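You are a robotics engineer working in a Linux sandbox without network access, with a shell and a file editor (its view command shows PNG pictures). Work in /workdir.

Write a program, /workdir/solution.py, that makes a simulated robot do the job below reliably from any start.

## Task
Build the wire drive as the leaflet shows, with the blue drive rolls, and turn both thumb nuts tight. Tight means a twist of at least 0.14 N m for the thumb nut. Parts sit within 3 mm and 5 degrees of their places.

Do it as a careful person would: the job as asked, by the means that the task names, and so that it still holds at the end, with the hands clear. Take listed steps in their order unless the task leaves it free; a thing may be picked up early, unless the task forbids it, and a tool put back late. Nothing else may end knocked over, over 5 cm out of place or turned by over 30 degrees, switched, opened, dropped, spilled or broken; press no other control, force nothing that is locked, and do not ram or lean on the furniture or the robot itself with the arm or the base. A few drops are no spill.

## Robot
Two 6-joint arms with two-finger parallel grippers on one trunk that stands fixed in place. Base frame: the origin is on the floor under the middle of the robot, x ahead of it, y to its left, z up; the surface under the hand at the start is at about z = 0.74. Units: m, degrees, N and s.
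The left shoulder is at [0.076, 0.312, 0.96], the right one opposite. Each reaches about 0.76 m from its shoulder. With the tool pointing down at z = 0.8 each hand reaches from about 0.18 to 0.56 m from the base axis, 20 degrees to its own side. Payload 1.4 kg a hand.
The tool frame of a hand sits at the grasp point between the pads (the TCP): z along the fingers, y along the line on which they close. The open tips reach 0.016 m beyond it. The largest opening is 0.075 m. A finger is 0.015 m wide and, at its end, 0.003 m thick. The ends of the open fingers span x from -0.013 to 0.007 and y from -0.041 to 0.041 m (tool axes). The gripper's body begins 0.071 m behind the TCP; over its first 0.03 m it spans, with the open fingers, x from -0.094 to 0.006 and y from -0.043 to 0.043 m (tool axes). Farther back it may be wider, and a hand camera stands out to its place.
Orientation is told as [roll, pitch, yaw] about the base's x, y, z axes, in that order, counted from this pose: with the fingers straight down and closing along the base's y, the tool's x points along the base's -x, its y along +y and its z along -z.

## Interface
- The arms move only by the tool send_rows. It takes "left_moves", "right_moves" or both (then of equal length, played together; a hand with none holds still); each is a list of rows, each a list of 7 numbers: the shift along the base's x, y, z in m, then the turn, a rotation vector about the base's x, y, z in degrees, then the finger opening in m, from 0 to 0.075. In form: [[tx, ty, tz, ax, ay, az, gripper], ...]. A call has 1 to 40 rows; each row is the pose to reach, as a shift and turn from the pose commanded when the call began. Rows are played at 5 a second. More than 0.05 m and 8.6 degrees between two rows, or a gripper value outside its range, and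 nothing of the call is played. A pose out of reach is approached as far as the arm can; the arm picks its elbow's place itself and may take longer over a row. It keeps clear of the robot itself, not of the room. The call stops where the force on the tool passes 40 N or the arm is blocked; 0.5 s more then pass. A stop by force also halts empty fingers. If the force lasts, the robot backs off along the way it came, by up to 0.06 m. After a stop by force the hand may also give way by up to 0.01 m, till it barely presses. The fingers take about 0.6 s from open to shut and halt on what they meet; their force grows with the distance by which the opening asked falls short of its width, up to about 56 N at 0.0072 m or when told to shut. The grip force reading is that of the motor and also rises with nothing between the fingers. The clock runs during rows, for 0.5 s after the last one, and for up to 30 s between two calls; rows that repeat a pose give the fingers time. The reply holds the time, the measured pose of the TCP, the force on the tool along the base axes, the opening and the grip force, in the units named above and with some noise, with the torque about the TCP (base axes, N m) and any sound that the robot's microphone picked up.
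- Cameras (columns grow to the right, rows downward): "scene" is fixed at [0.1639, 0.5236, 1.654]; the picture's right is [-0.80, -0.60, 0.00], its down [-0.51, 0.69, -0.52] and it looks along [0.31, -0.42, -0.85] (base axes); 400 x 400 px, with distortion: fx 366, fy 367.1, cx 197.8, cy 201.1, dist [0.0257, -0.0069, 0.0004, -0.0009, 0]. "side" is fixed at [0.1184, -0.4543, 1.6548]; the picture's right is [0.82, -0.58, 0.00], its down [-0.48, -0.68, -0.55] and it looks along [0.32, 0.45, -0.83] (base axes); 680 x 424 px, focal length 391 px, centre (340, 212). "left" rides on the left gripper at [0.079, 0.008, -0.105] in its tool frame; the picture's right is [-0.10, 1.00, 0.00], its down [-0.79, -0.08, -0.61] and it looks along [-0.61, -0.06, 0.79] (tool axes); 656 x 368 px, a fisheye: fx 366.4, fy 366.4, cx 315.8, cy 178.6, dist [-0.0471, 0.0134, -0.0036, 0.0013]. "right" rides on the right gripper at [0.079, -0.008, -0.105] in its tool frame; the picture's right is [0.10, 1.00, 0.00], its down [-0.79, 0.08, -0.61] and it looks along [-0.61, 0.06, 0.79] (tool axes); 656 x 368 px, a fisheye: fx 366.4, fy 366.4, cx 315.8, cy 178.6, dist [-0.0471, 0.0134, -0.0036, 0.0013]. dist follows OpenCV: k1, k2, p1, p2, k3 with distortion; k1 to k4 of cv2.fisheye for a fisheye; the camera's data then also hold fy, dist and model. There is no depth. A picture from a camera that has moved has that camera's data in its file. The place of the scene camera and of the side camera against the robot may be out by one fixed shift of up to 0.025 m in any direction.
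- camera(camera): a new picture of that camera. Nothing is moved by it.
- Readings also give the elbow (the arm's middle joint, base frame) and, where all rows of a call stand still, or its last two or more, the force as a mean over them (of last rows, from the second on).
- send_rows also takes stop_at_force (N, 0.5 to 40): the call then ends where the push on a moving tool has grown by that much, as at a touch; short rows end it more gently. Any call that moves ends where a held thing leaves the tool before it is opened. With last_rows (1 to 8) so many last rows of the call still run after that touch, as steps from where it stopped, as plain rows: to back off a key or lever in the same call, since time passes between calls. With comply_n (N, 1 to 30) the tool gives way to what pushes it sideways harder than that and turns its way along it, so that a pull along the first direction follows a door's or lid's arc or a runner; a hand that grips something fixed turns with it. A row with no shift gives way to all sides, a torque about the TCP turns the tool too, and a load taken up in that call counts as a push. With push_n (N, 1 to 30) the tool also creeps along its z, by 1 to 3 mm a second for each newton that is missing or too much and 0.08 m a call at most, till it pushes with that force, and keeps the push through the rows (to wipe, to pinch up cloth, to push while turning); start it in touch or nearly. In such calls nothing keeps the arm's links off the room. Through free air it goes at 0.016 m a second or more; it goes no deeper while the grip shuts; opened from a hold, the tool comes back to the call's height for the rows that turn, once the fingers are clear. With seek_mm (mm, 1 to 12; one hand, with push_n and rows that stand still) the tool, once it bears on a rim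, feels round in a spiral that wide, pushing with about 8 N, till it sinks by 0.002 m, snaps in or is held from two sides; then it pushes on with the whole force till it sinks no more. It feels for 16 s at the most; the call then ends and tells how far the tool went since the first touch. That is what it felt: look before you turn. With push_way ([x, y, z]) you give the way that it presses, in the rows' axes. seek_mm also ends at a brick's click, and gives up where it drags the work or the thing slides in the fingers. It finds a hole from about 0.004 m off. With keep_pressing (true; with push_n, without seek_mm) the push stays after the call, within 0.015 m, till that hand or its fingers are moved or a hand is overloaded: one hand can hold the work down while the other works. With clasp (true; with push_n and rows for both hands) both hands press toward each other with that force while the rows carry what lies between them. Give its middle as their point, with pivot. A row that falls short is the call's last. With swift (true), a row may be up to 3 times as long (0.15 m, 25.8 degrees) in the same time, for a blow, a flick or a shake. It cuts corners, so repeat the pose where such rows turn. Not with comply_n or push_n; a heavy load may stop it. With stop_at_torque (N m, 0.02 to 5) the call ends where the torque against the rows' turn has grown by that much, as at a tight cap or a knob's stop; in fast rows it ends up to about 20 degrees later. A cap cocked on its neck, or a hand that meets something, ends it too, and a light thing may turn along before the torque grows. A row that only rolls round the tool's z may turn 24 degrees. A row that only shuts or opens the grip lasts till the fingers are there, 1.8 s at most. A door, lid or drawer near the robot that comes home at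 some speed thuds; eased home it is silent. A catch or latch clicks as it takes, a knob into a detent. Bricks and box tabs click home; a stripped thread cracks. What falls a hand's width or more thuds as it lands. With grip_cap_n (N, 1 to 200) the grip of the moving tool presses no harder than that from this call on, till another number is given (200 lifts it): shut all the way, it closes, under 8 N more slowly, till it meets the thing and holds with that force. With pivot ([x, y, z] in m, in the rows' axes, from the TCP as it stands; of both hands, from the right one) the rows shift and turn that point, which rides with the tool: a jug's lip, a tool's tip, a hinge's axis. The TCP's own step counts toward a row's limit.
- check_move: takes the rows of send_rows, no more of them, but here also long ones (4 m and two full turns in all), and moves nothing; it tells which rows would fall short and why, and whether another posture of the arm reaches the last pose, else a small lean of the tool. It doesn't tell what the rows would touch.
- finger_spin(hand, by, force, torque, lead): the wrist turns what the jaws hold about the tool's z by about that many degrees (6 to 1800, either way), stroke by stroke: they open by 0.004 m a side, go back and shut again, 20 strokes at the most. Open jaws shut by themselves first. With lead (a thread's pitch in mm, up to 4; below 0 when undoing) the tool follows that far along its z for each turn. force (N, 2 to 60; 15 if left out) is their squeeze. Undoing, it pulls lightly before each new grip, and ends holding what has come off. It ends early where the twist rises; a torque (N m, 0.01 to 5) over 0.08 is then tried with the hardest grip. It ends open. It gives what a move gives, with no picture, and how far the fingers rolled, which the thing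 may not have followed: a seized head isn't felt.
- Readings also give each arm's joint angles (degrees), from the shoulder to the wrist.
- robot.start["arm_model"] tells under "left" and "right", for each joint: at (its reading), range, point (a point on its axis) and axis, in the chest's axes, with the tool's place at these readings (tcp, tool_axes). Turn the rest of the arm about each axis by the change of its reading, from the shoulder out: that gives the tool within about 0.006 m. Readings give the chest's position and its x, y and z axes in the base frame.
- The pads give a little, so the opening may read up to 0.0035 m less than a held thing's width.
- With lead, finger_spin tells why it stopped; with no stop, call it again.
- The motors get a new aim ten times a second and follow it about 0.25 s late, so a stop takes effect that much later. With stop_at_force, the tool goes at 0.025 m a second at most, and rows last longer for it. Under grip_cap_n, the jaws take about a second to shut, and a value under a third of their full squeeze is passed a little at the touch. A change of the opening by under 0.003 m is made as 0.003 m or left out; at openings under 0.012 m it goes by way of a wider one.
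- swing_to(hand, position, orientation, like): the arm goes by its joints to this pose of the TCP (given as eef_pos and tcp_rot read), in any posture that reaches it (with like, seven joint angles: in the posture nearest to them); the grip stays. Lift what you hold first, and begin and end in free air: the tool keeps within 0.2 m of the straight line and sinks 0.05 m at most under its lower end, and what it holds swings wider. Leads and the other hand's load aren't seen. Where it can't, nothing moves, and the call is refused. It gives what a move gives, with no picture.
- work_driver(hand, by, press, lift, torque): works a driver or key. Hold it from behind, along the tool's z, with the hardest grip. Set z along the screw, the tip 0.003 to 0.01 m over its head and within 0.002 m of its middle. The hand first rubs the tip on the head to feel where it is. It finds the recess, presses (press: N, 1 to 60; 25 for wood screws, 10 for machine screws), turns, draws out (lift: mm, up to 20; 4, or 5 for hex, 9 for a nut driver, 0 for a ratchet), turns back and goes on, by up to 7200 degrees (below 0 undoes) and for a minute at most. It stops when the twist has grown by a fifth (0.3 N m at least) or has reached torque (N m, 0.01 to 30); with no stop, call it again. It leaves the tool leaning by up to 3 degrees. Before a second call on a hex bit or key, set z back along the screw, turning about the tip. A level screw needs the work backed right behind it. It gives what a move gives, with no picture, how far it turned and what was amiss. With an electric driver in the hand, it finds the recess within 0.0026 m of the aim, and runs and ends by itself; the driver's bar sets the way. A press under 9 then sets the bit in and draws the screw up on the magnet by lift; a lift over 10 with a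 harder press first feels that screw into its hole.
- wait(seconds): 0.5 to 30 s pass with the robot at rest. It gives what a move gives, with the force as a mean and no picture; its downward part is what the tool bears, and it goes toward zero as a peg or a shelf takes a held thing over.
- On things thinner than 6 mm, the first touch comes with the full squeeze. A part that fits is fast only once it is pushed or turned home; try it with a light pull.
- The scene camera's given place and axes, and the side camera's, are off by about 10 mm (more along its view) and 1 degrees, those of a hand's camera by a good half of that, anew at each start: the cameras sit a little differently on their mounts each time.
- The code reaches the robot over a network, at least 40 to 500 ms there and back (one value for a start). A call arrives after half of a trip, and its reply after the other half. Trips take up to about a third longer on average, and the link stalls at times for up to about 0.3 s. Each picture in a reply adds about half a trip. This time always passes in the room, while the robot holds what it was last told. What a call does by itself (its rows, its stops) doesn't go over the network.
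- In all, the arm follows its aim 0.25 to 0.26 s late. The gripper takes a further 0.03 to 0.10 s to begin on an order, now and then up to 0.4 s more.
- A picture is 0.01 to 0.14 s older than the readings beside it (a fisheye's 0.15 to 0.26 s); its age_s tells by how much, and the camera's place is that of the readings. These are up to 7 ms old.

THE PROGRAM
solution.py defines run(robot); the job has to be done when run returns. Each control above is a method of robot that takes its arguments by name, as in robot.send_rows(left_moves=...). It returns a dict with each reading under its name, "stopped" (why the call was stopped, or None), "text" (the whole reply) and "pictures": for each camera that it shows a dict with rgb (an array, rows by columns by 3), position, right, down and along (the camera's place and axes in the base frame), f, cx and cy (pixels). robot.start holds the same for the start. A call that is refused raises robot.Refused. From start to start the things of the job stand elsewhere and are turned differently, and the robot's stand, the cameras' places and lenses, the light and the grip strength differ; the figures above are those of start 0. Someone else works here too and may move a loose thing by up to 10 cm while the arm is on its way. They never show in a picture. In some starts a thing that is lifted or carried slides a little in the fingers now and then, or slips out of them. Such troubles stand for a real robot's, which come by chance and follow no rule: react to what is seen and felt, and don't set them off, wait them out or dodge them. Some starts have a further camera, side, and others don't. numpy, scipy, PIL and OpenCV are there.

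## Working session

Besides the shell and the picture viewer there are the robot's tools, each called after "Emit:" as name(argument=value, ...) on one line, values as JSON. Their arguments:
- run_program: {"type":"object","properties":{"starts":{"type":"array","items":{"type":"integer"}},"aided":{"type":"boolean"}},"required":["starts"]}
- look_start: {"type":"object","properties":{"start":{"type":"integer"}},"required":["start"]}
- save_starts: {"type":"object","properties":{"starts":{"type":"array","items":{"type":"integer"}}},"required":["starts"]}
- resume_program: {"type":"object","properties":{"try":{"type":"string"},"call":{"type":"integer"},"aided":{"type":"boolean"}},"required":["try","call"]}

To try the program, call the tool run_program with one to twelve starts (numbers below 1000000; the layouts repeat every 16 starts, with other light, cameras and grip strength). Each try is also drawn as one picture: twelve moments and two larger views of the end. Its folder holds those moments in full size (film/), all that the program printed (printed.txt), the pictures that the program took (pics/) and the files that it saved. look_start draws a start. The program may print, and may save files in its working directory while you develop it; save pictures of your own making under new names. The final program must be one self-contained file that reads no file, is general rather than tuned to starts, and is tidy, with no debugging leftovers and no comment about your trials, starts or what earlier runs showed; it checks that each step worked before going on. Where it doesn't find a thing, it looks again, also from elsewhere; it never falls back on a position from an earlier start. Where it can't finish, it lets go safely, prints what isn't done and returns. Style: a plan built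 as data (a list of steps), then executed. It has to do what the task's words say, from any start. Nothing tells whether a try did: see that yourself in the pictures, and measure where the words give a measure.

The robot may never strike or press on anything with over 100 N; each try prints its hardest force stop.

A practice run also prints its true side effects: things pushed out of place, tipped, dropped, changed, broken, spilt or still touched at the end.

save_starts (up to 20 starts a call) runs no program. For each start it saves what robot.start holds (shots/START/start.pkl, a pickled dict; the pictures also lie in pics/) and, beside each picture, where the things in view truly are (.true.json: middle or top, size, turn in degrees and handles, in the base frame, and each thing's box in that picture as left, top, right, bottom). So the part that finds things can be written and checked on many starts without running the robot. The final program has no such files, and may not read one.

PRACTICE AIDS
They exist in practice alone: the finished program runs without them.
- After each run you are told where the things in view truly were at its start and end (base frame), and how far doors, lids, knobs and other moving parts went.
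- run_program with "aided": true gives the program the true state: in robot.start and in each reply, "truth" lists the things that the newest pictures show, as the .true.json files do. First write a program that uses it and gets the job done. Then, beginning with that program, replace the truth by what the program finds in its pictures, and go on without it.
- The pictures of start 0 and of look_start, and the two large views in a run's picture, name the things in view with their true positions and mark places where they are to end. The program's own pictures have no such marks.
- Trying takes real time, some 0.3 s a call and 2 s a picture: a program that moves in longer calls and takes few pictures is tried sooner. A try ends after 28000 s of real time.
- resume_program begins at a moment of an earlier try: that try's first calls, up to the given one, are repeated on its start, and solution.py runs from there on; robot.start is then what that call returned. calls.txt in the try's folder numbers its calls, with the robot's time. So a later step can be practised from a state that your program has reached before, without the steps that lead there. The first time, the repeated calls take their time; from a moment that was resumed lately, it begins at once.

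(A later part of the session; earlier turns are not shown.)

```bash
cd /workdir; cat src/i_grips.py src/j_scout.py
```

```text
# ---------------------------------------------------------------- choosing arm and grip

TILTS = (-24, -16, -8, 0, 8, 16, 24, 28, 32, 36, 40, 44, 48, 52, 56, 60, 64)
PICKING_GAP, TIGHT_GAP, PLACING_GAP = 14, 9, 7
START_TURN = 25


class Grip:
    """The tool's pose in an upright part's frame. Grips of one style differ only by a turn that the part doesn't show."""

    slanted = False

    def __init__(self, kind, closing, tilt, floor):
        self.frame, self.width, self.flat = shift(*kind.hold, floor + 3), kind.widths[closing], kind.flat
        tool = pointing(closing, tilt)
        tips, pad = apply(tool, ((7, 0, TIP), (-3, 0, TIP))), apply(tool, (1, 0, 12))
        self.tool = shift(*(kind.hold - pad[:2]), floor - tips[:, 2].min()) @ tool
        self.closing, self.tilt = closing, tilt
        self.style = (tilt, floor, 0 if kind.round else closing)
        self.cost = ((tilt - 10) / 22) ** 2 + (floor - kind.floors[0]) / 6


def raised(tool, rise, slanted):
    """The tool lifted by this much; slanted, it first backs off along its fingers."""
    back = min(rise / -tool[2, 2], 45) * slanted
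    return shift(z=rise + back * tool[2, 2]) @ tool @ shift(z=-back)


def clearance(kind, grip, gap):
    """How far the fingers stay from the part when they are open by this gap."""
    return kind.shape.distance(apply(grip.tool, hand_cloud(round(grip.width + gap)))).min()


def headroom(kind, grip, downs, gap):
    """How far the hand stays over the table when the part rests with one of these directions down, less a margin for its body."""
    cloud = hand_cloud(round(grip.width + gap))
    return (downs @ kind.shape.skin.T).max(-1) - (downs @ apply(grip.tool, cloud).T + 4 * (cloud[:, 2] < -20)).max(-1)


@functools.lru_cache(maxsize=None)
def grips_of(kind):
    grips = [Grip(kind, *choice) for choice in itertools.product(kind.widths, TILTS, kind.floors)]
    return [grip for grip in grips if headroom(kind, grip, np.array(UPRIGHT), 5) > 1
            and min(clearance(kind, grip, gap) for gap in (5, PICKING_GAP)) > 0.9]


def strain(arm, tool):
    """How awkward this pose is for the arm: 0 is easy, from 1 on it is out of bounds."""
    q, (low, high) = arm.angles(tool), arm.chain.range.T
    stretch = (34 - arm.spare(q)) / (34 - LEAST_BEND)
    if stretch >= 1:
        return stretch
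    margin = min(np.r_[np.delete(angles - low, 2), high - angles].min() for angles in (q, arm.readings(q)))
    wrist = apply(tool, arm.chain.wrist) - arm.chain.base
    return max(0.0, stretch, (22 - margin) / 18, (260 - norm(wrist[:2])) / 100)


def effort(arm, tool):
    worst, q = strain(arm, tool), arm.angles(tool)
    return math.inf if worst >= 1 else 3 * worst ** 2 + (q[5] / 110) ** 2 + (max(0, 75 - arm.chain.bend(q)) / 70) ** 2


def cost_of(bench, arm, tool, opening, without, slanted=False):
    """The effort of this pose, and more where the hand comes near to something, there or on its way up."""
    cost = effort(arm, tool)
    if cost == math.inf:
        return cost
    cloud = arm.cloud(opening)
    tools = [raised(tool, rise, slanted) for rise in (0, 6, 12, 25)] + [arm.drawn_in(raised(tool, rise, slanted)) for rise in (50, 90)]
    room = bench.room(np.vstack([apply(t, cloud) for t in tools]), without, 7.0)
    return math.inf if room < 0.8 else cost + (7 - room) ** 2 / 10


def blindness(bench, thing, place, eye):
    """The share of the thing that other things would hide from this eye."""
    points = apply(place, thing.kind.shape.skin[::9])
    hidden = np.zeros(len(points), bool)
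    for shape, where in bench.solids(thing):
        hidden |= shape.hides(apply(inv(where), eye), apply(inv(where), points))
    return hidden.mean()


def cost_at(bench, arm, thing, place, grip, gap):
    """The cost of holding the thing at this place: more where the camera can't see it, or such a grip has failed."""
    tool = place @ grip.tool
    cost = cost_of(bench, arm, tool, grip.width + gap, thing, grip.slanted)
    if cost < math.inf:
        cost += 4 * blindness(bench, thing, place, (tool @ arm.mount)[:3, 3]) ** 2
        cost += sum(1.5 for other, tried in thing.failures if other is arm and angle(tool @ inv(tried)) < 25)
    return cost


def holds(bench, thing, place, gap):
    """The arms and grips that can hold the thing at this place, as (cost, arm, grip), best first.

    On the plate the elbow has to be well bent, also while a nut is turned: a stretched arm follows badly.
    """
    options = []
    for arm, grip in itertools.product(bench.arms, grips_of(thing.kind)):
        cost = cost_at(bench, arm, thing, place, grip, gap) + grip.cost / 2
        if cost < math.inf:
            if gap == PLACING_GAP:
                tools = [place @ turn("z", a) @ grip.tool for a in ((-START_TURN, START_TURN) if thing.kind is NUT else (0,))]
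                cost += max(max(0, 39 - arm.chain.bend(arm.angles(t))) ** 2 / 60 + 20 * (strain(arm, t) >= 1) for t in tools)
            options.append((cost, arm, grip))
    return sorted(options, key=lambda option: option[0])


class Way:
    """One carry: this arm, open by the gap, takes the thing with this grip and brings it to the end, which is its seat if final."""

    def __init__(self, cost, arm, grip, gap, thing, end, final=True):
        self.cost, self.arm, self.grip, self.gap, self.thing, self.end, self.final = cost, arm, grip, gap, thing, end, final


def direct_ways(thing, end, takes, puts, gap):
    best = {(arm, grip.style): (cost, grip) for cost, arm, grip in reversed(puts)}
    return [Way(cost + best[arm, grip.style][0], arm, grip, gap, thing, end @ turn("z", best[arm, grip.style][1].closing - grip.closing))
            for cost, arm, grip in takes if (arm, grip.style) in best]


def free_points(bench, thing):
    """Points on bare mat where the thing would be well clear of all else."""
    around = 34 + thing.kind.shape.radius
    ring = np.array([(r * math.cos(a), r * math.sin(a), 6) for r in np.linspace(0, around, 5) for a in np.arange(24) * math.pi / 12])
    return [point for point in bench.bare if bench.room(point + ring, thing) > 2]


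def relay_ways(bench, thing, takes, puts, gap):
    """Ways to set the thing down where one of the grips in puts can take it up again."""
    def varied(options):
        return list({(arm, grip.tilt, grip.closing // 90): (cost, arm, grip) for cost, arm, grip in reversed(options[:80])}.values())

    def best(options, place):
        return min(((cost + effort(arm, place @ grip.tool), cost, arm, grip) for cost, arm, grip in options), key=lambda o: o[0])

    takes, puts = (sorted(varied(options), key=lambda o: o[0])[:8] for options in (takes, puts))
    places = [pose(point, upright(thing.place)) @ turn("z", yaw) @ thing.kind.resting(UPRIGHT)
              for point in free_points(bench, thing) for yaw in range(0, 360, 45)]
    legs = sorted(((best(takes, place), best(puts, place), place) for place in places),
                  key=lambda leg: leg[0][0] + leg[1][0] + norm(leg[2][:2, 3] - thing.place[:2, 3]) / 500)
    return [Way(sum(cost + cost_of(bench, arm, place @ grip.tool, grip.width + gap, thing) for _, cost, arm, grip in (first, last)),
                first[2], first[3], gap, thing, place, False) for first, last, place in legs[:20]]


def easiest(ways):
    return min((way for way in ways if way.cost < math.inf), key=lambda way: way.cost, default=None)


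def usual_way(bench, things, seat, relay, gap):
    """The easiest way to bring one of these upright things to the seat, by way of the mat where that is much easier; or None."""
    ways, options = [], []
    for thing in things:
        takes, puts = holds(bench, thing, thing.place, gap), holds(bench, thing, seat, PLACING_GAP)
        ways += direct_ways(thing, seat, takes, puts, gap)
        options += [(thing, takes, puts)] * bool(takes and puts)
    least = min((way.cost for way in ways), default=math.inf)
    for thing, takes, puts in options:
        if least == math.inf or relay and takes[0][0] + puts[0][0] + 2.5 < least:
            ways += [way for way in relay_ways(bench, thing, takes, puts, gap) if way.cost + 2.5 < least]
    return easiest(ways)


# ---------------------------------------------------------------- looking round

# The tool's distance from the arm's foot, its height over the table, its tilt and its turn.
LOOKOUTS = ((230, 175, -8, 0), (260, 200, 0, 80), (260, 200, 0, -80), (330, 250, 3, 0), (420, 225, 8, 0))


def bearing(arm, point):
    x, y = point[:2] - arm.chain.base[:2]
    return math.degrees(math.atan2(y, x))


def viewpoint(target, yaw, tilt, distance):
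    """The tool's pose from which its camera sees the target beside the fingers, from this far."""
    tool = pointing(yaw, tilt)
    return pose(target - apply(tool, (79 - 0.45 * distance, 0, -105 + 0.89 * distance)), tool)


def plate_in(view, guess, others=()):
    """The plate as the picture shows it, some centimetres and degrees from the guess at the most."""
    starts = [nearer(view, guess, k) @ turn("z", a) for k in (0.9, 1, 1.1) for a in (-6, 0, 6)]
    return fit([view], PLATE, search(view, PLATE, starts, 70, belief(20, 5), others, 6).place, belief(20, 5), others)


def right_way_up(view, place):
    """The middle guide's place or its reverse, whichever puts its wire hole on the darker spot."""
    def darkness(guess):
        face = math.copysign(11.85, apply(inv(guess), view.frame[:3, 3])[0])
        patch = np.dstack([np.full((11, 11), face), *np.meshgrid(np.linspace(-2.5, 2.5, 11), np.linspace(18.4, 23.4, 11))])
        light = cv2.remap(tints(view)[..., 2].copy(), view.project(apply(guess, patch)).astype(np.float32), None, cv2.INTER_LINEAR)
        LOG("hole", light.min() - np.median(light))
        return light.min() - np.median(light)

    return min((place, place @ shift(z=34) @ turn("x", 180)), key=darkness)


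class Scout:
    """Finds the plate, the leaflet and the loose things with the hands' cameras."""

    def __init__(self, bench):
        self.bench, self.views = bench, []

    def look_from(self, arm, tool):
        self.bench.travel(arm, tool, opening=75)
        self.views.append(arm.look())
        return self.views[-1]

    def survey(self, solids):
        return Survey([view.arm.placed(view) for view in self.views], self.bench.plate, solids)

    def guesses(self, pictures):
        """Where the plate may be: by each fixed camera, then by a sweep of the hands."""
        for name in ("scene", "side"):
            if name in pictures:
                yield from plate_guesses([View(pictures[name])])
        for arm, side in itertools.product(self.bench.arms, (70, 35, 0, -30)):
            self.look_from(arm, arm.polar(side * arm.outward, 280, TABLE_HEIGHT + 250, 10))
        yield from plate_guesses(self.views)

    def find_plate(self, pictures):
        """Returns the arm that saw it."""
        bench = self.bench
        for guess in self.guesses(pictures):
            bench.plate = guess
            arm = min(bench.arms, key=lambda a: norm(guess[:3, 3] - a.chain.base))
            tilt = np.clip(math.degrees(math.atan2(norm((guess[:3, 3] - arm.chain.base)[:2]) - 200, 290)) - 27, 0, 35)
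            view = self.look_from(arm, arm.polar(np.clip(bearing(arm, guess[:3, 3]), -90, 90), 280, TABLE_HEIGHT + 250, tilt))
            found = max((plate_in(view, guess @ turn("z", a)) for a in (0, 180)), key=lambda f: f.gain)
            LOG("first", found.score, found.place[:3, 3], heading(found.place), lean(found.place))
            if found.score > 0.35 and found.length > 400:
                bench.add_sight(view, found)
                return arm
        raise Trouble("the plate was not found")

    def calibrate(self, arm):
        """Looks at the plate in five postures that differ as much as they can."""
        bench, centre = self.bench, self.bench.plate[:3, 3]
        tools = [viewpoint(centre, bearing(arm, centre) + yaw, tilt, distance)
                 for yaw in range(-75, 76, 15) for tilt in (0, 10, 20, 30, 38) for distance in (230, 260, 300)]
        options = [(tool, arm.angles(tool)) for tool in tools if strain(arm, tool) < 0.5 and tool[2, 3] > centre[2] + 85]
        chosen = sorted(options, key=lambda o: strain(arm, o[0]) + abs(o[1][5]) / 100 - o[0][2, 3] / 200)[:1]
        while 0 < len(chosen) < 5:
            chosen.append(max(options, key=lambda o: min(norm((o[1] - q) * (2, 2, 1, 1, 1, 0.5)) for _, q in chosen)))
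        for tool, _ in chosen[:1] + sorted(chosen[1:], key=lambda o: o[1][5]):
            view = self.look_from(arm, tool)
            found = plate_in(view, bench.plate)
            LOG("calibrate", arm.side, found.score, untwist(inv(bench.plate) @ found.place) / DEGREES)
            if found.score > 0.38:
                bench.add_sight(view, found)

    def covered(self, arm, tool, cells):
        """Which of the points the arm's camera shows well from this pose."""
        frame = tool @ arm.mount
        seen = apply(inv(frame), cells)
        good = arm.lens.inside(arm.lens.pixels(seen), 15) & (norm(seen, axis=1) < 500) & (seen[:, 2] > 0)
        for shape, place in [(hand_shape(75), tool)] + self.bench.assembly() + self.bench.fixtures():
            good[good] = ~shape.hides(apply(inv(place), frame[:3, 3]), apply(inv(place), cells[good]), 4)
        return good

    def table_points(self):
        """The table's points round the plate that an arm can reach."""
        cells = apply(self.bench.plate, [(x, y, TABLE + 10) for x in range(-500, 501, 20) for y in range(-260, 321, 20)])
        reach = np.min([norm((cells - arm.chain.base)[:, :2], axis=1) for arm in self.bench.arms], axis=0)
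        return cells[(reach > 150) & (reach < 720)]

    def tour(self, arms, cells, enough):
        """Poses from which the arms add the most to what the pictures show of these points, in a handy order."""
        options = []
        for arm, side, (radius, height, tilt, yaw) in itertools.product(arms, range(-48, 109, 12), LOOKOUTS):
            tool = arm.polar(side * arm.outward, radius, TABLE_HEIGHT + height, tilt, yaw)
            if strain(arm, tool) < 0.85 and self.bench.room(apply(tool, arm.cloud(75))) > 15:
                options.append((arm, tool, self.covered(arm, tool, cells)))
        worth = 0.25 ** sum((self.covered(view.arm, view.tool, cells) for view in self.views), np.zeros(len(cells)))
        chosen = []
        while options and len(chosen) < 12:
            arm, tool, good = options.pop(int(np.argmax([worth @ option[2] for option in options])))
            if worth @ good < enough * len(cells):
                break
            worth[good] *= 0.25
            chosen.append((arm, tool))
        return sorted(chosen, key=lambda c: (arms.index(c[0]), bearing(c[0], c[1][:3, 3]) * c[0].outward))

    def take_stock(self, pictures):
        """Finds the plate, learns the arms' errors against it, and finds all else that is on the table."""
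        bench = self.bench
        first = self.find_plate(pictures)
        arms = sorted(bench.arms, key=lambda arm: arm is not first)
        for k, arm in enumerate(arms):
            self.calibrate(arm)
            bench.leaflet = self.survey(bench.assembly()).leaflet()
            for _, tool in (stop for stop in self.tour(arms[k:], self.table_points(), 0.02) if stop[0] is arm):
                self.look_from(arm, tool)
        bench.leaflet = self.survey(bench.assembly()).leaflet()
        survey = self.survey(bench.solids())
        bench.bare = survey.bare()
        bench.loose = [Thing(kind, bench.plate) for kind in KINDS for _ in range(kind.count)]
        for thing in bench.loose:
            thing.lost = True
        self.enter_finds(survey)
        LOG("stock", self)
        self.views = []

    def enter_finds(self, survey):
        """Gives the lost things the places that the survey finds for them; they stay lost where it is doubtful."""
        lost = [thing for thing in self.bench.loose if thing.lost]
        shaken = [thing.kind for thing in lost if thing.shaken]
        for found in survey.things([thing.kind for thing in lost], shaken):
            thing = min((t for t in lost if t.kind is found.kind), key=lambda t: norm(t.middle - found.middle))
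            lost.remove(thing)
            LOG("found", found.kind.name, found.score, found.place[:3, 3], heading(found.place), lean(found.place))
            if found.score > LIKELY or thing.place is self.bench.plate:
                thing.place, thing.lost = thing.kind.like(found.place, thing.place), found.score <= LIKELY
                thing.searches *= thing.lost
                if thing.shaken and not thing.lost and (thing.fallen or thing.kind is MIDDLE_GUIDE):
                    self.examine(thing)

    def close_look(self, thing, place, lengthwise=0):
        """A close picture of the thing at this place, or None; lengthwise is the worth of looking along its x."""
        bench, middle, options = self.bench, apply(place, thing.kind.shape.centre), []
        for arm, yaw, tilt in itertools.product(bench.arms, range(0, 360, 15), (8, 20, 32)):
            tool = viewpoint(middle, yaw, tilt, 205)
            eye = (tool @ arm.mount)[:3, 3]
            if effort(arm, tool) < math.inf:
                sight = 20 * blindness(bench, thing, place, eye) - lengthwise * abs(unit(eye - middle) @ place[:3, 0])
                options.append((cost_of(bench, arm, tool, 75, None) + sight, arm, tool))
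        cost, arm, tool = min(options, key=lambda option: option[0], default=(math.inf, None, None))
        if cost == math.inf:
            return None
        bench.travel(arm, tool, opening=75)
        return arm.look()

    def examine(self, thing):
        """Looks closely at how the thing lies."""
        bench, view = self.bench, self.close_look(thing, thing.place, 10)
        if view is not None:
            self.views.append(view)
            found = self.survey(bench.solids(thing)).best_at(thing.kind, thing.middle * (1, 1, 0) + (0, 0, bench.table), True)
            LOG("examine", view, found)
            if found is not None and found.score > LIKELY:
                place = right_way_up(view, found.place) if thing.kind is MIDDLE_GUIDE else found.place
                thing.place = thing.kind.like(place, thing.place)

    def find_lost(self, needed):
        """Looks for the lost things, first where they were last, and farther afield if no part of the needed kind is at hand."""
        bench, cells = self.bench, self.table_points()
        for reach, enough in ((130, 0.12), (260, 0.05), (2000, 0.02), (2000, 0.004)):
            short = all(thing.lost for thing in bench.loose if thing.kind is needed)
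            lost = [thing for thing in bench.loose if thing.lost and (thing.searches < 2 or short and thing.kind is needed)]
            if not lost:
                break
            near = cells[np.min([norm((cells - thing.middle)[:, :2], axis=1) for thing in lost], axis=0) < reach]
            for arm, tool in self.tour(bench.arms, near, enough) if len(near) else ():
                self.look_from(arm, tool)
            for thing in lost:
                thing.searches += 1
            if self.views:
                self.enter_finds(self.survey(bench.solids()))
        self.views = []
        if all(thing.lost for thing in bench.loose if thing.kind is needed):
            raise Trouble("no %s was found" % needed.name)

    def confirm(self, view, target):
        """Makes sure that the target and its neighbours are still where they were seen."""
        bench = self.bench
        survey = Survey([view], bench.plate, bench.assembly() + bench.fixtures())
        known = [thing for thing in bench.loose if not thing.lost]
        for thing in known:
            shown = survey.shown(0, apply(thing.place, thing.kind.shape.skin[::5]))
            if norm(thing.middle - target.middle) < 140 and shown > (0.4 if thing is target else 0.9) and len(target.failures) < 3:
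                foot = thing.middle - (0, 0, thing.kind.shape.centre[2])
                fill, _, place = survey.match(thing.kind, foot, [pose(-foot) @ thing.place])[0]
                LOG("confirm", thing.kind.name, shown, fill, (place - thing.place)[:2, 3])
                if fill < 0.2 or norm((place - thing.place)[:2, 3]) > 17:
                    found = search(view, thing.kind.shape, [thing.place], 20, thing.doubt(6, 8), bench.solids(thing))
                    LOG("confirm edges", found.score)
                    thing.lost = found.score < 0.33
        if any(thing.lost for thing in known):
            raise Trouble("something has been moved")
```

```bash
cd /workdir; cat src/l_job.py
```

```text
# ---------------------------------------------------------------- doing the job

PITCH = 1.25
TRIES = 10
# The search for a pin or pocket, outward and sideways: to and fro, once round, and back to the middle.
SWEEP = [(out, 0) for out in np.r_[-3:4.1:0.7, 3:-2.1:-1]]
SWEEP += [(-2.5 * math.cos(a), 2.5 * math.sin(a)) for a in np.arange(13) * 0.6] + [(0, 1.2)] + [(0, 0)] * 5


def zigzag(count, size=1.3):
    return np.r_[size * (-1.0) ** np.arange(count - 4), 0.9, -0.7, 0, 0]


def offset(goal, place):
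    """Shifts (mm) and turns (degrees) of the place against the goal."""
    return untwist(inv(goal) @ place) / DEGREES


class Load:
    """A thing in the fingers: held is its pose in the tool as last seen, expected where the pads should have it."""

    def __init__(self, thing, grip, held):
        self.thing, self.grip, self.kind = thing, grip, thing.kind
        x, y, _ = (held @ grip.frame)[1, :3]
        closing = math.degrees(math.atan2(-x, y))
        self.contact = grip.frame @ turn("z", 90 * round(closing / 90) if grip.flat else closing)
        now = held @ self.contact
        squared = pose(now[:3, 3] * (1, 0, 1), rot(cross(now[:3, 1], np.array([0, 1.0, 0]))) @ now[:3, :3])
        self.held = self.expected = squared @ inv(self.contact)

    def firmness(self, slack=1.0):
        """How well the pads fix the thing; slack widens it for sliding and pivoting between them."""
        axes = self.contact[:3, :3].T
        change = np.block([[axes, axes @ cross(self.contact[:3, 3], np.eye(3))], [np.zeros((3, 3)), axes]])
        return change.T @ belief((1.2 * slack, 0.4, 1.2 * slack), (0.6, 0.8 * slack, 0.3 if self.grip.flat else 5)) @ change

    def slides(self):
        """Poses in the tool to which the thing may have slid."""
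        moves = [shift(x, 0, z) for x in (-4, 0, 4) for z in (0, -4, -8)] + [turn("y", a) for a in (-20, -10, 10, 20)]
        return [self.held @ self.contact @ move @ inv(self.contact) for move in moves]


class Job:
    """Carries out the steps of the plan; plate is the plate's place as the working hand last saw it."""

    def __init__(self, robot):
        self.bench = Bench([Arm(robot, side, robot.start) for side in ("left", "right")])
        self.scout = Scout(self.bench)
        self.arm, self.plate = self.bench.arms[0], None

    @property
    def load(self):
        return self.arm.load

    # ---- taking and letting go

    def spot(self, view, thing, reach):
        """Takes the thing's place from the picture, searching within reach pixels if it isn't just where it was."""
        kind, others = thing.kind, self.bench.solids(thing)
        found = fit([view], kind.shape, thing.place, thing.doubt(1.5, 2), others)
        if reach > 20 or found.score < 0.35:
            yaws = np.arange(4) * kind.period / 4 if kind.round and kind.period else (0,)
            wider = search(view, kind.shape, [thing.place @ turn("z", a) for a in yaws], reach, thing.doubt(6, 8), others)
            found = max(found, wider, key=lambda f: f.gain)
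        LOG("spot", view, found, thing, reach)
        if found.score < 0.22:
            thing.lost = True
            raise Trouble("the %s is not where it was seen" % kind.name)
        thing.place = found.place if thing.fallen else upright(found.place)

    def take(self, way, from_mat=True):
        bench, arm, thing, grip, planned, opening = self.bench, way.arm, way.thing, way.grip, way.thing.place, way.grip.width + way.gap

        def grasp(rise=0.0):
            place = thing.place @ turn("z", heading(inv(thing.place) @ planned) * thing.kind.round)
            return arm.drawn_in(raised(place @ grip.tool, rise, grip.slanted))

        (lowest, highest), cloud = thing.kind.levels(planned), arm.cloud(opening)
        rises = max(highest + 16, lowest + 36) - apply(planned @ grip.tool, cloud)[:, 2].min() + np.arange(0, 41, 10)
        self.arm, above = arm, next((rise for rise in rises if bench.room(apply(grasp(rise), cloud), thing) > 9), rises[0])
        descent = (above - 3, *[(above + 12) / 2] * grip.slanted, 12, 0)
        thing.failures.append((arm, grasp()))
        bench.travel(arm, grasp(above), opening=opening)
        view = arm.look()
        if from_mat:
            self.scout.confirm(view, thing)
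        self.spot(view, thing, 30)
        if from_mat and cost_of(bench, arm, grasp(), opening, thing, grip.slanted) == math.inf:
            raise Trouble("the %s needs another grip" % thing.kind.name)
        thing.shaken = True
        arm.settle(*map(grasp, descent))
        for _ in range(4):
            self.spot(arm.look(), thing, 16)
            miss = offset(grasp(), arm.tool)[:3]
            LOG("at grasp", miss)
            if np.all(np.abs(miss) < (2.0, 2.3, 1.7)):
                break
            if miss[2] < -6:
                arm.settle(arm.drawn_in(raised(arm.aim, above - 5, grip.slanted)), grasp(above - 3), *map(grasp, descent))
            else:
                arm.settle(grasp(5), pose(0.5 * (arm.aim - arm.tool)[:3, 3]) @ grasp())
        arm.grip(0, grip_cap_n=200)
        LOG("closed", arm.opening, grip.width)
        if not -4 < arm.opening - grip.width < 2:
            thing.lost = True
            self.let_go(grip, way.gap)
            raise Trouble("the fingers did not get the %s" % thing.kind.name)
        arm.load, thing.failures = Load(thing, grip, inv(arm.tool) @ thing.place), []
        bench.loose.remove(thing)
        if grip.slanted:
            self.back_out()

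    def back_out(self):
        """Draws the held thing out along the fingers if there is more room that way than straight up."""
        arm, cloud = self.arm, self.arm.cloud(self.arm.opening, self.load)
        up, back = (self.bench.room(np.vstack([apply(raised(arm.aim, rise, slanted), cloud) for rise in (8, 16, 25, 35, 50)]))
                    for slanted in (False, True))
        if up < min(back, 2):
            arm.go(arm.drawn_in(raised(arm.aim, 25, True)), step=5)

    def let_go(self, grip, gap):
        arm, self.arm.load = self.arm, None
        arm.play([arm.tool] * 3)
        arm.grip(grip.width + gap)
        arm.go(*(arm.drawn_in(raised(arm.aim, rise, grip.slanted)) for rise in (15, 38)), step=8)

    def held_place(self):
        if self.arm.opening < self.load.grip.width - 5:
            raise Trouble("the %s slipped from the fingers" % self.load.kind.name)
        return self.arm.tool @ self.load.held

    def tool_for(self, place, rise=0.0):
        return self.arm.drawn_in(shift(z=rise) @ place @ inv(self.load.held))

    def locate(self, view, covers=()):
        """Takes the plate's place from the picture. If that is far from the one expected, the arm's errors are fitted anew."""
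        bench = self.bench
        others = bench.assembly()[1:] + list(covers)
        found = fit([view], PLATE, bench.plate, belief(1.5, 0.3), others)
        self.plate = found.place
        if found.score < 0.42:
            wider = plate_in(view, bench.plate, others)
            LOG("locate", found.score, wider.score, wider.length, offset(bench.plate, wider.place))
            if wider.score > max(1.3 * found.score, 0.33) and wider.length > 300:
                seen = inv(view.frame) @ wider.place
                bench.add_sight(view, wider)
                self.plate = view.arm.placed(view).frame @ seen

    def sight(self):
        """Looks where the held thing sits in the fingers, and where the plate lies from here."""
        self.held_place()
        view, load, shape = self.arm.look(), self.load, self.load.kind.shape
        self.locate(view, [(shape, view.tool @ load.held)])
        others = self.bench.assembly(self.plate)
        held = fit([view], shape, view.tool @ load.held, load.firmness(), others, view.tool @ load.expected)
        slid = max((fit([view], shape, view.tool @ start, load.firmness(4), others) for start in load.slides()), key=lambda f: f.gain)
        LOG("sight", view, held, slid, self)
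        if slid.score > max(1.3 * held.score, 0.3):
            held, load.expected = slid, inv(view.tool) @ slid.place
        load.held = inv(view.tool) @ held.place
        LOG("plate", view, self)
        return view

    def height_over(self, goal):
        """Looks how high the held thing is over this pose on the plate; infinite if it is beside it.

        A picture hardly tells distance, so most of what the thing seems to be too near or too far is taken back.
        """
        eye, place = self.sight().frame[:3, 3], self.held_place()
        way, miss = unit(place[:3, 3] - eye), (place - self.plate @ goal)[:3, 3]
        height = miss[2] - way[2] * (miss[:2] @ way[:2]) / (way[:2] @ way[:2] + 0.3)
        LOG("height", height, miss)
        return height if norm(miss[:2]) < 6 else math.inf

    def lower(self, goal, force, wiggle=0.0):
        """Lowers the held thing to the goal and presses it down."""
        count = math.ceil(max(offset(goal, self.held_place())[2], 5) / 2.5)
        start, end = pose(((self.arm.tool - self.arm.aim)[:3, 3]) * (0, 0, 1)) @ self.arm.aim, self.tool_for(goal)
        tools = [between(start, end, (k + 1) / count) for k in range(count)]
        tools += [self.tool_for(goal @ turn("z", wiggle * a)) for a in (0, 0) + (0.5, 1, 0.3, -0.3, -1, -0.5) * bool(wiggle) + (0,) * 6]
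        self.arm.play(tools, zigzag(len(tools)), presses=np.minimum(np.arange(len(tools)) / 3 + 0.5, force))
        LOG("lower", offset(goal, self.held_place()))

    def set_down(self, place, gap):
        """Sets the held thing on the mat. If it leans, it drops onto its foot or its side."""
        bench, thing, grip = self.bench, self.load.thing, self.load.grip
        bench.travel(self.arm, self.tool_for(place, 30))
        self.sight()
        self.arm.settle(self.tool_for(place, 8), step=6, free=True)
        self.lower(place, 1.3)
        thing.lost = lean(place) > 1
        thing.place = self.held_place() if thing.lost else pose((*self.held_place()[:2, 3], place[2, 3]), upright(self.held_place()))
        bench.loose.append(thing)
        self.let_go(grip, gap)

    def fetch(self, step):
        """Takes up a part for this step. Returns the pose on the plate in which it is to go on."""
        bench = self.bench
        for relay in (True, False, False, False, False):
            self.scout.find_lost(step.kind)
            things = [thing for thing in bench.loose if thing.kind is step.kind and not thing.lost]
            way = best_way(bench, things, bench.plate @ step.seat @ turn("z", step.swing), relay)
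            if way is None:
                for thing in things:
                    thing.lost = True
                break
            LOG("way", step.label, way)
            self.take(way)
            end = way.end @ turn("z", heading(way.grip.tool @ self.load.held) * step.kind.round)
            if way.final:
                return inv(bench.plate) @ end
            self.set_down(end, way.gap)
        raise Trouble("no arm can bring the %s" % step.label)

    # ---- putting parts on

    def feel(self, goal, entry, aim):
        """Lands the thing near its pin or pocket and slides it about, pressing ever harder. Returns where it ends."""
        frame, flat = turn("z", bearing(self.arm, goal[:3, 3]))[:3, :3], self.load.kind.flat

        def tool(spot, up, k=0):
            wiggle = np.radians([1.5 * math.sin(0.85 * k), 1.5 * math.sin(0.6 * k), 2.5 * math.sin(1.3 * k)]) * flat
            return self.tool_for(pose(frame @ (*(aim + spot), entry + up)) @ goal @ pose(axes=rot(wiggle)))

        self.arm.settle(tool(SWEEP[0], 4), step=6)
        LOG("felt from", frame.T @ (self.held_place() - goal)[:3, 3])
        tools = [tool(SWEEP[0], up) for up in (2, 0, -1)] + [tool(spot, -1, k * any(spot)) for k, spot in enumerate(SWEEP)]
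        presses = np.interp(range(len(tools)), (1, 3, 19, 33), (0, 1, 1.1, 4.5 if flat else 2.2))
        self.arm.play(tools, zigzag(len(tools)), presses=presses)
        LOG("felt to", aim[1], entry, frame.T @ (self.held_place() - goal)[:3, 3])
        return (frame.T @ (self.held_place() - goal)[:3, 3])[:2]

    def landings(self, step, goal):
        """Lands the held thing on its pin or pocket again and again, aiming against the way it drifts."""
        bench, clear = self.bench, max(step.entry, STUD_TOP - goal[2, 3] if step.kind is BLUE_ROLL else 0)
        bench.travel(self.arm, self.tool_for(bench.plate @ goal, clear + 16))
        self.sight()
        drift = np.zeros(2)
        for aside in (0, 0, 0, -1, 1, 0, -2, 2):
            self.arm.settle(self.tool_for(self.plate @ goal, clear + 8), step=6, free=True)
            self.sight()
            end = self.feel(self.plate @ goal, step.entry, (0, aside) - drift)
            drift = np.clip(drift + 0.4 * (end - (0, aside)), -2.5, 2.5)
            yield

    def push_home(self, step, goal):
        """Presses the held thing down to its seat, swings it shut and lets it go."""
        self.lower(self.plate @ goal, 1.6)
        seat = goal if step.kind.round else step.seat @ turn("z", -step.swing / 8)
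        if step.swing:
            self.lower(self.plate @ seat, 0.7)
        for force in (2.5, 4.0, 0):
            height = self.height_over(seat)
            if not (force and 1.8 < height < math.inf):
                break
            self.lower(self.plate @ seat, force, 9.0 if step.kind.round else 2.0)
        if height > step.entry - 2.8:
            raise Trouble("the %s did not go down" % step.label)
        self.bench.fitted[step.label] = Thing(step.kind, seat)
        self.let_go(self.load.grip, PLACING_GAP)

    def inspect(self, step, view):
        """Measures the fitted part in the picture. Returns its pose on the plate."""
        bench, thing = self.bench, self.bench.fitted[step.label]
        self.locate(view)
        seat = self.plate @ pose(step.seat[:3, 3], thing.place)
        yaws = np.arange(3) * step.kind.period / 3 if step.kind.round else (0, -8, 8, 3 * step.swing, 5 * step.swing)
        starts = [seat @ turn("z", a) for a in sorted(set(yaws))] + [seat @ shift(z=z) for z in (3.5, 7, 11)]
        found = max((fit([view], step.kind.shape, start, belief((0.7, 0.7, 3), (1, 1, 5)), bench.assembly(self.plate, thing)) for start in starts),
                    key=lambda f: f.score)
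        LOG("inspect", view, found, step, self)
        if found.score < 0.22:
            self.unfit(step, seat).lost = True
            raise Trouble("the %s is not on the plate" % step.label)
        return inv(self.plate) @ found.place

    def unfit(self, step, place):
        """Counts a fitted part among the loose ones again."""
        thing = self.bench.fitted.pop(step.label)
        thing.place, thing.shaken = upright(place), True
        self.bench.loose.append(thing)
        return thing

    def check(self, step, view=None):
        """Looks whether the part sits right, and seats it again if not. It is less strict after a second look."""
        for allowed in (2.0 if view is None else 2.8, 2.4, 2.8, 2.8):
            place, view = self.inspect(step, view or self.arm.look()), None
            miss = offset(step.seat, place)
            yaw = 0.0 if step.kind.round else miss[5] + step.swing / 6
            if abs(miss[2]) < allowed and abs(yaw) < allowed * (1.0 if step.swing else 1.4):
                self.bench.fitted[step.label].place = step.seat @ turn("z", heading(place))
                return
            thing = self.unfit(step, self.plate @ place)
            options = holds(self.bench, thing, thing.place, PLACING_GAP)
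            if not options:
                break
            self.take(Way(*options[0], TIGHT_GAP, thing, thing.place), from_mat=False)
            self.sight()
            self.push_home(step, step.seat @ turn("z", heading(inv(self.plate) @ self.held_place())))
        raise Trouble("the %s does not sit right" % step.label)

    def fit(self, step):
        if step.label not in self.bench.fitted:
            if step.locks:
                self.review(Step("review", step.locks))
            goal = self.fetch(step)
            if not any(self.height_over(goal) < step.entry - 3 for _ in self.landings(step, goal)):
                raise Trouble("the %s did not go in" % step.label)
            self.push_home(step, goal)
        self.check(step)

    def review(self, step):
        """Goes back to a part that can swivel, since later work may have turned it."""
        bench = self.bench
        if step.label not in bench.fitted:
            self.fit(step)
        elif view := self.scout.close_look(bench.fitted[step.label], bench.plate @ step.seat):
            self.check(step, view)

    # ---- the thumb nuts

    def start(self, step):
        """Turns the nut onto its stud till a light pull doesn't lift it off."""
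        goal = self.fetch(step) @ turn("z", START_TURN)
        yaws = np.r_[np.linspace(0, -2 * START_TURN, 11), np.full(9, -2 * START_TURN)]
        presses = np.r_[np.full(12, 2.2), 1, 0, -1, -2, np.full(4, -2.8)]
        for _ in self.landings(step, goal):
            self.arm.play([self.tool_for(self.plate @ goal @ turn("z", a), step.entry) for a in yaws], zigzag(len(yaws)), presses=presses)
            if self.height_over(goal) < step.entry + 3:
                self.bench.fitted[step.label] = Thing(NUT, shift(z=step.entry) @ step.seat)
                self.let_go(self.load.grip, TIGHT_GAP)
                return
        raise Trouble("the thread did not take the %s" % step.label)

    def tighten(self, step):
        if step.label not in self.bench.fitted:
            self.start(step)
        bench = self.bench
        wrench = min((Wrench(arm, bench.plate @ step.seat, tilt) for arm in bench.arms for tilt in (16, 24)), key=lambda w: w.cost)
        self.arm = wrench.arm
        bench.travel(self.arm, wrench.at(0, 38), opening=wrench.opening)
        height = offset(step.seat, self.inspect(step, self.arm.look()))[2]
        wrench.centre = (self.plate @ step.seat)[:3, 3]
        self.arm.settle(wrench.at(0, 26), wrench.at(0, -1), step=4)
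        tight = wrench.run_down(height / PITCH * 360)
        self.let_go(wrench.grip, TIGHT_GAP)
        height = offset(step.seat, self.inspect(step, self.arm.look()))[2]
        if not tight or height > 2.2:
            raise Trouble("the %s is not tight yet" % step.label)
        bench.fitted[step.label].place = step.seat

    # ---- the whole job

    def recover(self):
        """After trouble: sets down what the hand holds, or notes that it is gone."""
        bench, arm, load = self.bench, self.arm, self.load
        if load is not None and arm.opening > load.grip.width - 5:
            load.thing.place = self.held_place()
            way = easiest(Righting(load.kind).puts(bench, load.thing, [(0, arm, load.grip)]))
            if way is None:
                raise Trouble("there is no room to set down the %s" % load.kind.name)
            self.set_down(way.end @ turn("z", heading(load.grip.tool @ load.held) * load.kind.round), way.gap)
        elif load is not None:
            load.thing.place, load.thing.lost, arm.load = upright(arm.tool @ load.held), True, None
            bench.loose.append(load.thing)

    def carry_out(self, step):
        for _ in range(TRIES):
            try:
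                self.recover()
                return getattr(self, step.action)(step)
            except Trouble as trouble:
                print("%s %s: %s" % (step.action, step.label, trouble))
        raise Trouble("gave up after %d tries" % TRIES)

    def withdraw(self):
        """Lets go of whatever is held and takes both hands away."""
        for action in [self.recover] + [functools.partial(self.bench.move, arm, arm.home) for arm in self.bench.arms]:
            try:
                action()
            except Trouble as trouble:
                print("While clearing the hands: %s" % trouble)


class Wrench:
    """Turns a thumb nut stroke by stroke. At a tilt of 16 degrees the wrist stays over the stud; more tilt reaches farther."""

    def __init__(self, arm, seat, tilt):
        self.arm, self.centre, self.grip = arm, seat[:3, 3], Grip(NUT, 0, tilt, NUT.floors[0])
        self.facing, self.opening = bearing(arm, self.centre), self.grip.width + TIGHT_GAP
        self.sweep = max((a for a in range(0, 81, 5) if all(strain(arm, self.at(b, 0)) < 0.7 for b in (0, -a, a))), default=0)
        self.cost = effort(arm, self.at(0, 0)) + tilt / 2.5 - self.sweep / 10

    def at(self, yaw, height):
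        return pose(self.centre + (0, 0, height), turn("z", self.facing + yaw)) @ self.grip.tool

    @property
    def yaw(self):
        return heading(self.arm.tool @ inv(self.at(0, 0)))

    def stroke(self, end, size, height, **options):
        yaws = np.linspace(self.yaw, end, math.ceil(abs(end - self.yaw) / size) + 1)[1:]
        return self.arm.play([self.arm.aim] + [self.at(a, height) for a in (*yaws, end, end, end)], (1.5, -1.1, 0), **options)

    def turn_back(self, end):
        self.arm.play([self.arm.tool] * 2)
        if not self.stroke(end, 18, -1, opening=self.opening, swift=True):
            raise Trouble("the open fingers were stopped at the nut")

    def run_down(self, left):
        """Turns the nut on with a light grip, slowly over the last of the degrees left. Tells whether it got tight."""
        while left > -700:
            self.turn_back(self.sweep)
            far = left > 500
            free = self.stroke(-self.sweep, 16 if far else 7.5, -2, opening=0, grip_cap_n=24, stop_at_torque=0.15, swift=far)
            left -= max(self.sweep - self.yaw, 20)
            LOG("stroke", left, self.yaw, free, self.arm.opening, self.arm.moment, self.arm.tool[:3, 3] - self.at(self.yaw, 0)[:3, 3])
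            if (not free or left < -300) and left < 700 and self.pull_tight():
                return True
        return False

    def pull_tight(self):
        """Turns on with the full grip till the wrist lags behind and its torque is well over what is asked."""
        arm, held_up = self.arm, 0
        self.turn_back(min(self.sweep, 30))
        arm.grip(0, grip_cap_n=200)
        for yaw in np.arange(self.yaw - 3, -min(self.sweep, 40), -2.5):
            if not arm.play([self.at(yaw, -2)] * 2) or arm.opening < self.grip.width - 4:
                break
            LOG("tight", self.yaw - yaw, arm.moment)
            lag, torque = self.yaw - yaw, arm.moment[2]
            held_up += lag > 3.0 and torque > 0.38
            if held_up == 5 or lag > 3.6 and torque > 0.52:
                return True
        return False


def run(robot):
    job, left = Job(robot), list(PLAN)
    try:
        job.scout.take_stock(robot.start["pictures"])
        while left:
            job.carry_out(left[0])
            LOG("done", left[0], job)
            left.pop(0)
    except (Trouble, robot.Refused) as trouble:
        print("Stopped: %s" % trouble)
    job.withdraw()
    print("Not done: " + ", ".join("%s %s" % (step.action, step.label) for step in left) if left else "The wire drive is built.")
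```

```bash
cd /workdir; cat dev/snap.py; sed -n '/def platform_shape/,/^$/p' src/c_parts.py; grep -n "TABLE" src/c_parts.py src/b_shape.py src/f_arm.py | head; for s in 243 249 250; do echo "== $s"; sed -n '/WAY lay/,$p' runs/053_start$s/out.txt | cut -c1-200 | head -40; done
```

```text
import cv2,glob,sys,numpy as np
run,lo,hi=sys.argv[1],int(sys.argv[2]),int(sys.argv[3]);sc=float(sys.argv[4]) if len(sys.argv)>4 else 0.6
fs=[f for f in sorted(glob.glob(f'/workdir/runs/{run}/s*.jpg')) if lo<=int(f.split('/')[-1][1:].split('_')[0])<=hi]
ims=[]
for f in fs:
    i=cv2.resize(cv2.imread(f),None,fx=sc,fy=sc,interpolation=cv2.INTER_AREA);cv2.putText(i,f.split('/')[-1],(4,16),0,0.55,(255,255,255),2);ims.append(i)
c=max(1,int(1950//ims[0].shape[1]))
while len(ims)%c: ims.append(np.zeros_like(ims[0]))
cv2.imwrite('/workdir/v/a.png',np.vstack([np.hstack(ims[i:i+c]) for i in range(0,len(ims),c)]));print(len(fs))
def platform_shape():
    """The board that carries the arms, in the base frame."""
    s = Shape(50.0)
    s.box((-75, 172), (-432, 432), (840, 893))
    return s.done()
src/c_parts.py:7:TABLE = -50.0
src/c_parts.py:33:    s.box((-69.9, 69.9), (-57.5, 60), (TABLE, -44.7), rims=(1,), sides=False)
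src/c_parts.py:34:    s.box((-98, 98), (-11, 11), (TABLE, -42), rims=(), sides=False)
src/f_arm.py:9:TABLE_HEIGHT = 740.0
src/f_arm.py:63:        self.home = self.polar(40 * self.outward, 270, TABLE_HEIGHT + 250, 0)
src/f_arm.py:84:        middle = self.chain.base + (0, 0, TABLE_HEIGHT + 130)
== 243
[74 156s] WAY lay [673. 390.] left 11.90 PINCH [-27.7  -2.2  35. ] 23.7 dir [-0.    0.64 -0.77] across 0.00 along -0.77 down [ 0.  0. -1.] > [-0.08  0.94 -0.32] gap 11 RELAY [168. -40.] lean 0>72
[79 188s] confirm left pressure arm 0.99 0.63 [ 2. -6.]
[79 188s] spot left pressure arm 30 0.60 [ 6.45 -2.59  1.48  0.25 -0.61 -1.14]
[80 194s] settled left [-0.16  0.35 -0.29  0.14 -0.01  0.1 ] [ 0.   -0.2  -0.12  0.    0.    0.  ] 46.22
[81 194s] spot left pressure arm 16 0.61 [-1.32 -0.09 -0.45 -0.04 -0.13  0.24]
[81 194s] at grasp [-2.06 -2.85 -1.49]
[82 198s] settled left [ 0.01 -0.   -0.28  0.91 -0.15 -0.11] [-0.06 -0.08 -0.22  0.05 -0.    0.03] 46.25
[83 198s] spot left pressure arm 16 0.59 [-1.09  0.06  0.43  0.15  0.01  0.16]
[83 198s] at grasp [-0.19  0.55  2.03]
[84 203s] settled left [ 0.02  0.25  0.06 -0.43 -0.01  0.03] [-0.05 -0.08 -0.32  0.42 -0.05 -0.  ] 46.27
[85 203s] spot left pressure arm 16 0.59 [-0.09  0.34 -0.1   0.06 -0.04 -0.02]
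[85 203s] at grasp [-0.08 -0.42 -2.74]
[86 207s] settled left [ 0.02 -0.04  0.19 -0.15 -0.04  0.09] [-0.05  0.01 -0.3   0.27 -0.06  0.01] 45.33
[87 207s] spot left pressure arm 16 0.59 [ 0.5  -0.05  0.45  0.17 -0.02  0.04]
[87 207s] at grasp [0.41 0.91 1.2 ]
[88 208s] closed 23.50 23.70
[93 223s] locate 0.00 0.00 0.00 [  4.97 -30.57  14.63   0.     0.    -6.  ]
[93 223s] sight 0.51 [ 0.41 -1.03  0.01 -0.52 -0.26  0.05] slid 0.51 plate [0. 0. 0.] 
[94 228s] settled left [-0.02  0.07  0.09  0.   -0.1  -0.16] [-0.04 -0.01 -0.23  0.22 -0.07  0.04] 72.49
[95 230s] lower [ 1.61  0.21  2.99  0.57 -0.14  0.09]
[107 260s] found left pressure arm 0.18 [155.5  -20.53 783.32] -121.36 153.87
[117 291s] found left pressure arm 0.18 [155.5  -20.53 783.32] -121.36 153.87
[147 353s] rest 0.7 0.2 0.1
[148 353s] found left pressure arm 0.18 [155.5  -20.53 783.32] -121.36 153.87
[178 432s] found left pressure arm 0.18 [155.5  -20.53 783.32] -121.36 153.87
TROUBLE no left pressure arm was found
[188 481s] found left pressure arm 0.19 [153.82 -18.61 780.12] -120.24 154.42
[202 518s] rest 0.6 0.1 0.1
[203 518s] found left pressure arm 0.24 [167.81 -31.63 783.39] -94.39 154.75
[233 582s] found left pressure arm 0.24 [167.81 -31.63 783.39] -94.39 154.75
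[267 667s] found left pressure arm 0.25 [158.64 -39.79 773.99] 152.12 142.63
TROUBLE no left pressure arm was found
[277 714s] found left pressure arm 0.19 [154.01 -18.83 779.93] -120.27 154.79
[291 754s] found left pressure arm 0.24 [197.14 -37.24 748.87] -11.71 89.73
[321 815s] found left pressure arm 0.24 [197.14 -37.24 748.87] -11.71 89.73
[355 901s] found left pressure arm 0.26 [160.93 -15.02 788.41] 117.09 91.57
TROUBLE no left pressure arm was found
FAILED tries
[355 901s] WAY inlet guide [516. 340.] left 4.91 tilt 16 closing 0 20.0 gap 14 
[360 938s] confirm large gear 1.00 0.68 [-2. -4.]
== 249
[78 162s] WAY lay [358. 126.] left 6.79 PINCH [ 0.  0. 15.] 18 dir [-0.06 -0.34 -0.94] across 0.00 along -0.94 down [ 0.  0. -1.] > [-0.21 -0.9  -0.37] gap 11 RELAY [351.  63.] lean 0>68
[83 203s] confirm small gear 1.00 0.85 [0. 0.]
[83 203s] spot small gear 30 0.61 [ 0.42  1.15 -1.11  0.29 -0.08  1.22]
[84 208s] settled left [0.06 0.11 0.13 0.05 0.12 0.22] [ 0.   -0.2  -0.12  0.    0.    0.  ] 79.82
[85 208s] spot small gear 16 0.56 [-0.99 -1.08  0.21 -0.02 -0.05  0.35]
[85 208s] at grasp [-1.71  0.47 -1.2 ]
[86 210s] closed 16.70 18
   !! 87 send_rows stopped in row 21 (left hand): the held thing left the tool; the commanded pose is now the measured one []
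TROUBLE the left arm stopped short: stopped in row 21 (left hand): the held thing left the tool; the commanded pose is now the measured one
[96 233s] found small gear 0.54 [356.45  71.95 740.39] -3.57 0.02
[96 233s] WAY lay [356.  72.] left 6.80 PINCH [ 0.  0. 15.] 18 dir [-0.06 -0.34 -0.94] across -0.00 along -0.94 down [-0.  0. -1.] > [-0.21 -0.9  -0.37] gap 11 RELAY [351.  63.] lean 0>68
[102 254s] rest 0.1 2.4 0.1 0.1
[103 254s] confirm small gear 1.00 0.83 [0. 0.]
[103 254s] spot small gear 30 0.64 [ 0.02  0.89 -0.67  0.28 -0.1  26.74]
[104 260s] settled left [-0.08  0.27  0.04 -0.01 -0.02 -0.12] [ 0.02 -0.16 -0.07  0.02  0.04  0.08] 69.81
[105 260s] spot small gear 16 0.55 [-1.06 -0.21  0.08 -0.02 -0.04  0.19]
[105 260s] at grasp [-1.23 -0.09 -2.34]
[106 264s] settled left [-0.05  0.02 -0.08  0.17  0.1   0.04] [-0.01 -0.07 -0.06  0.01  0.03  0.03] 70.15
[107 264s] spot small gear 16 0.54 [-0.1   0.06  0.   -0.01 -0.05 -0.15]
[107 264s] at grasp [-0.51 -0.54  1.18]
[108 265s] closed 16.70 18
[112 275s] sight 0.46 [-0.09 -0.33  0.66 -0.46  0.12 -0.9 ] slid 0.47 plate [-1.68  0.22 -0.52] 
[113 280s] settled left [-0.13 -0.02  0.01 -0.26 -0.17 -0.07] [-0.02 -0.06 -0.09  0.07  0.07  0.05] 138.61
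[114 282s] lower [-0.48 -1.4   1.63 -0.27  0.3   0.13]
[126 309s] found small gear 0.21 [339.17  71.3  754.4 ] 53.36 111.43
[135 329s] found small gear 0.28 [339.69  69.14 755.47] 51.59 112.07
[168 386s] found small gear 0.28 [339.69  69.14 755.47] 51.59 112.07
[202 452s] found small gear 0.28 [339.69  69.14 755.47] 51.59 112.07
TROUBLE no small gear was found
[212 477s] found small gear 0.24 [337.22  69.4  755.44] 47.74 111.77
[221 498s] found small gear 0.31 [337.41  69.36 755.29] 48.29 111.73
[254 556s] rest 0.8 0.1 0.1
[255 556s] found small gear 0.31 [337.41  69.36 755.29] 48.29 111.73
[289 622s] found small gear 0.31 [337.41  69.36 755.29] 48.29 111.73
TROUBLE no small gear was found
FAILED tries
[289 622s] WAY inlet guide [420. 192.] left 5.07 tilt -8 closing 180 20.0 gap 14 
[294 637s] confirm inlet guide 1.00 0.84 [0. 0.]
[294 637s] spot inlet guide 30 0.57 [ 0.93  0.08 -1.35  0.05 -0.29  1.71]
[295 643s] settled left [-0.02  0.13 -0.11 -0.06  0.02 -0.02] [-0.07 -0.07 -0.08 -0.02  0.01  0.02] 82.21
== 250
[78 160s] WAY lay [369. 190.] left 10.94 PINCH [ 0.  0. 16.] 21.3 dir [-0.09 -0.49 -0.87] across -0.00 along -0.87 down [-0. -0. -1.] > [-0.12 -0.98 -0.13] gap 11 RELAY [344.  18.] lean 0>83
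[83 198s] confirm small gear 1.00 0.77 [ 0. -2.]
[83 198s] confirm large gear 1.00 0.89 [0. 0.]
[83 198s] spot large gear 30 0.69 [-1.08  1.55  3.26  0.39  0.27 -0.36]
[84 204s] settled left [ 0.04  0.17 -0.01  0.22  0.06  0.29] [ 0.   -0.2  -0.12  0.    0.    0.  ] 81.52
[85 204s] spot large gear 16 0.65 [-0.99 -1.47 -0.08  0.03 -0.01  0.54]
[85 204s] at grasp [-1.65  0.49 -1.58]
[86 205s] closed 21.00 21.30
[90 214s] sight 0.48 [ 0.16 -0.12 -0.33 -0.64 -0.16 -0.13] slid 0.48 plate [-2.01 -0.16 -0.63] 
[91 219s] settled left [-0.07 -0.08  0.03 -0.16 -0.09 -0.19] [ 0.01 -0.14 -0.12  0.08  0.02  0.1 ] 124.84
[92 222s] lower [ 1.28 -0.17  1.4  -0.39  0.16  0.41]
[108 256s] found large gear 0.23 [338.4   10.92 757.52] 0.86 90.00
[118 282s] found large gear 0.22 [337.84  19.74 760.89] -1.14 92.08
TROUBLE lost
TROUBLE lost
TROUBLE lost
FAILED tries
[118 282s] WAY left pressure arm [672. 341.] left 2.21 tilt 36 closing 90 30.0 gap 14 
[123 299s] confirm left pressure arm 0.73 0.58 [ 2. -6.]
[123 299s] spot left pressure arm 30 0.53 [ 6.28  0.24  1.56  0.45 -0.72 -0.9 ]
[124 305s] settled left [-0.01  0.55 -0.29  0.23 -0.04 -0.05] [-0.01 -0.17 -0.11  0.02 -0.01  0.03] 31.27
[125 305s] spot left pressure arm 16 0.54 [-2.15  0.34  0.57  0.1  -0.18  0.75]
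[125 305s] at grasp [-3.22 -1.5  -2.48]
[126 309s] settled left [0.01 0.2  0.   0.33 0.1  0.  ] [-0.01  0.02 -0.21  0.1  -0.03  0.01] 31.33
[127 309s] spot left pressure arm 16 0.56 [-0.18  0.14  0.62  0.23 -0.22  0.06]
[127 309s] at grasp [-0.88  0.23  0.7 ]
[128 311s] closed 23.50 23.70
DROP left pressure arm [-41.45  13.98  50.91]
[137 328s] calibrate left 0.56 [ 1.08 -0.44 -0.55 -0.1  -0.03 -0.26]
[141 336s] calibrate left 0.55 [-0.69  0.85  0.59  0.09  0.02  0.06]
[145 344s] calibrate left 0.55 [-0.26 -0.47  0.11  0.03 -0.08 -0.06]
[149 352s] calibrate left 0.55 [-0.64 -0.48  1.26  0.18 -0.29 -0.19]
[153 360s] calibrate left 0.55 [-2.62  1.54  0.15 -0.2   0.05  0.28]
```

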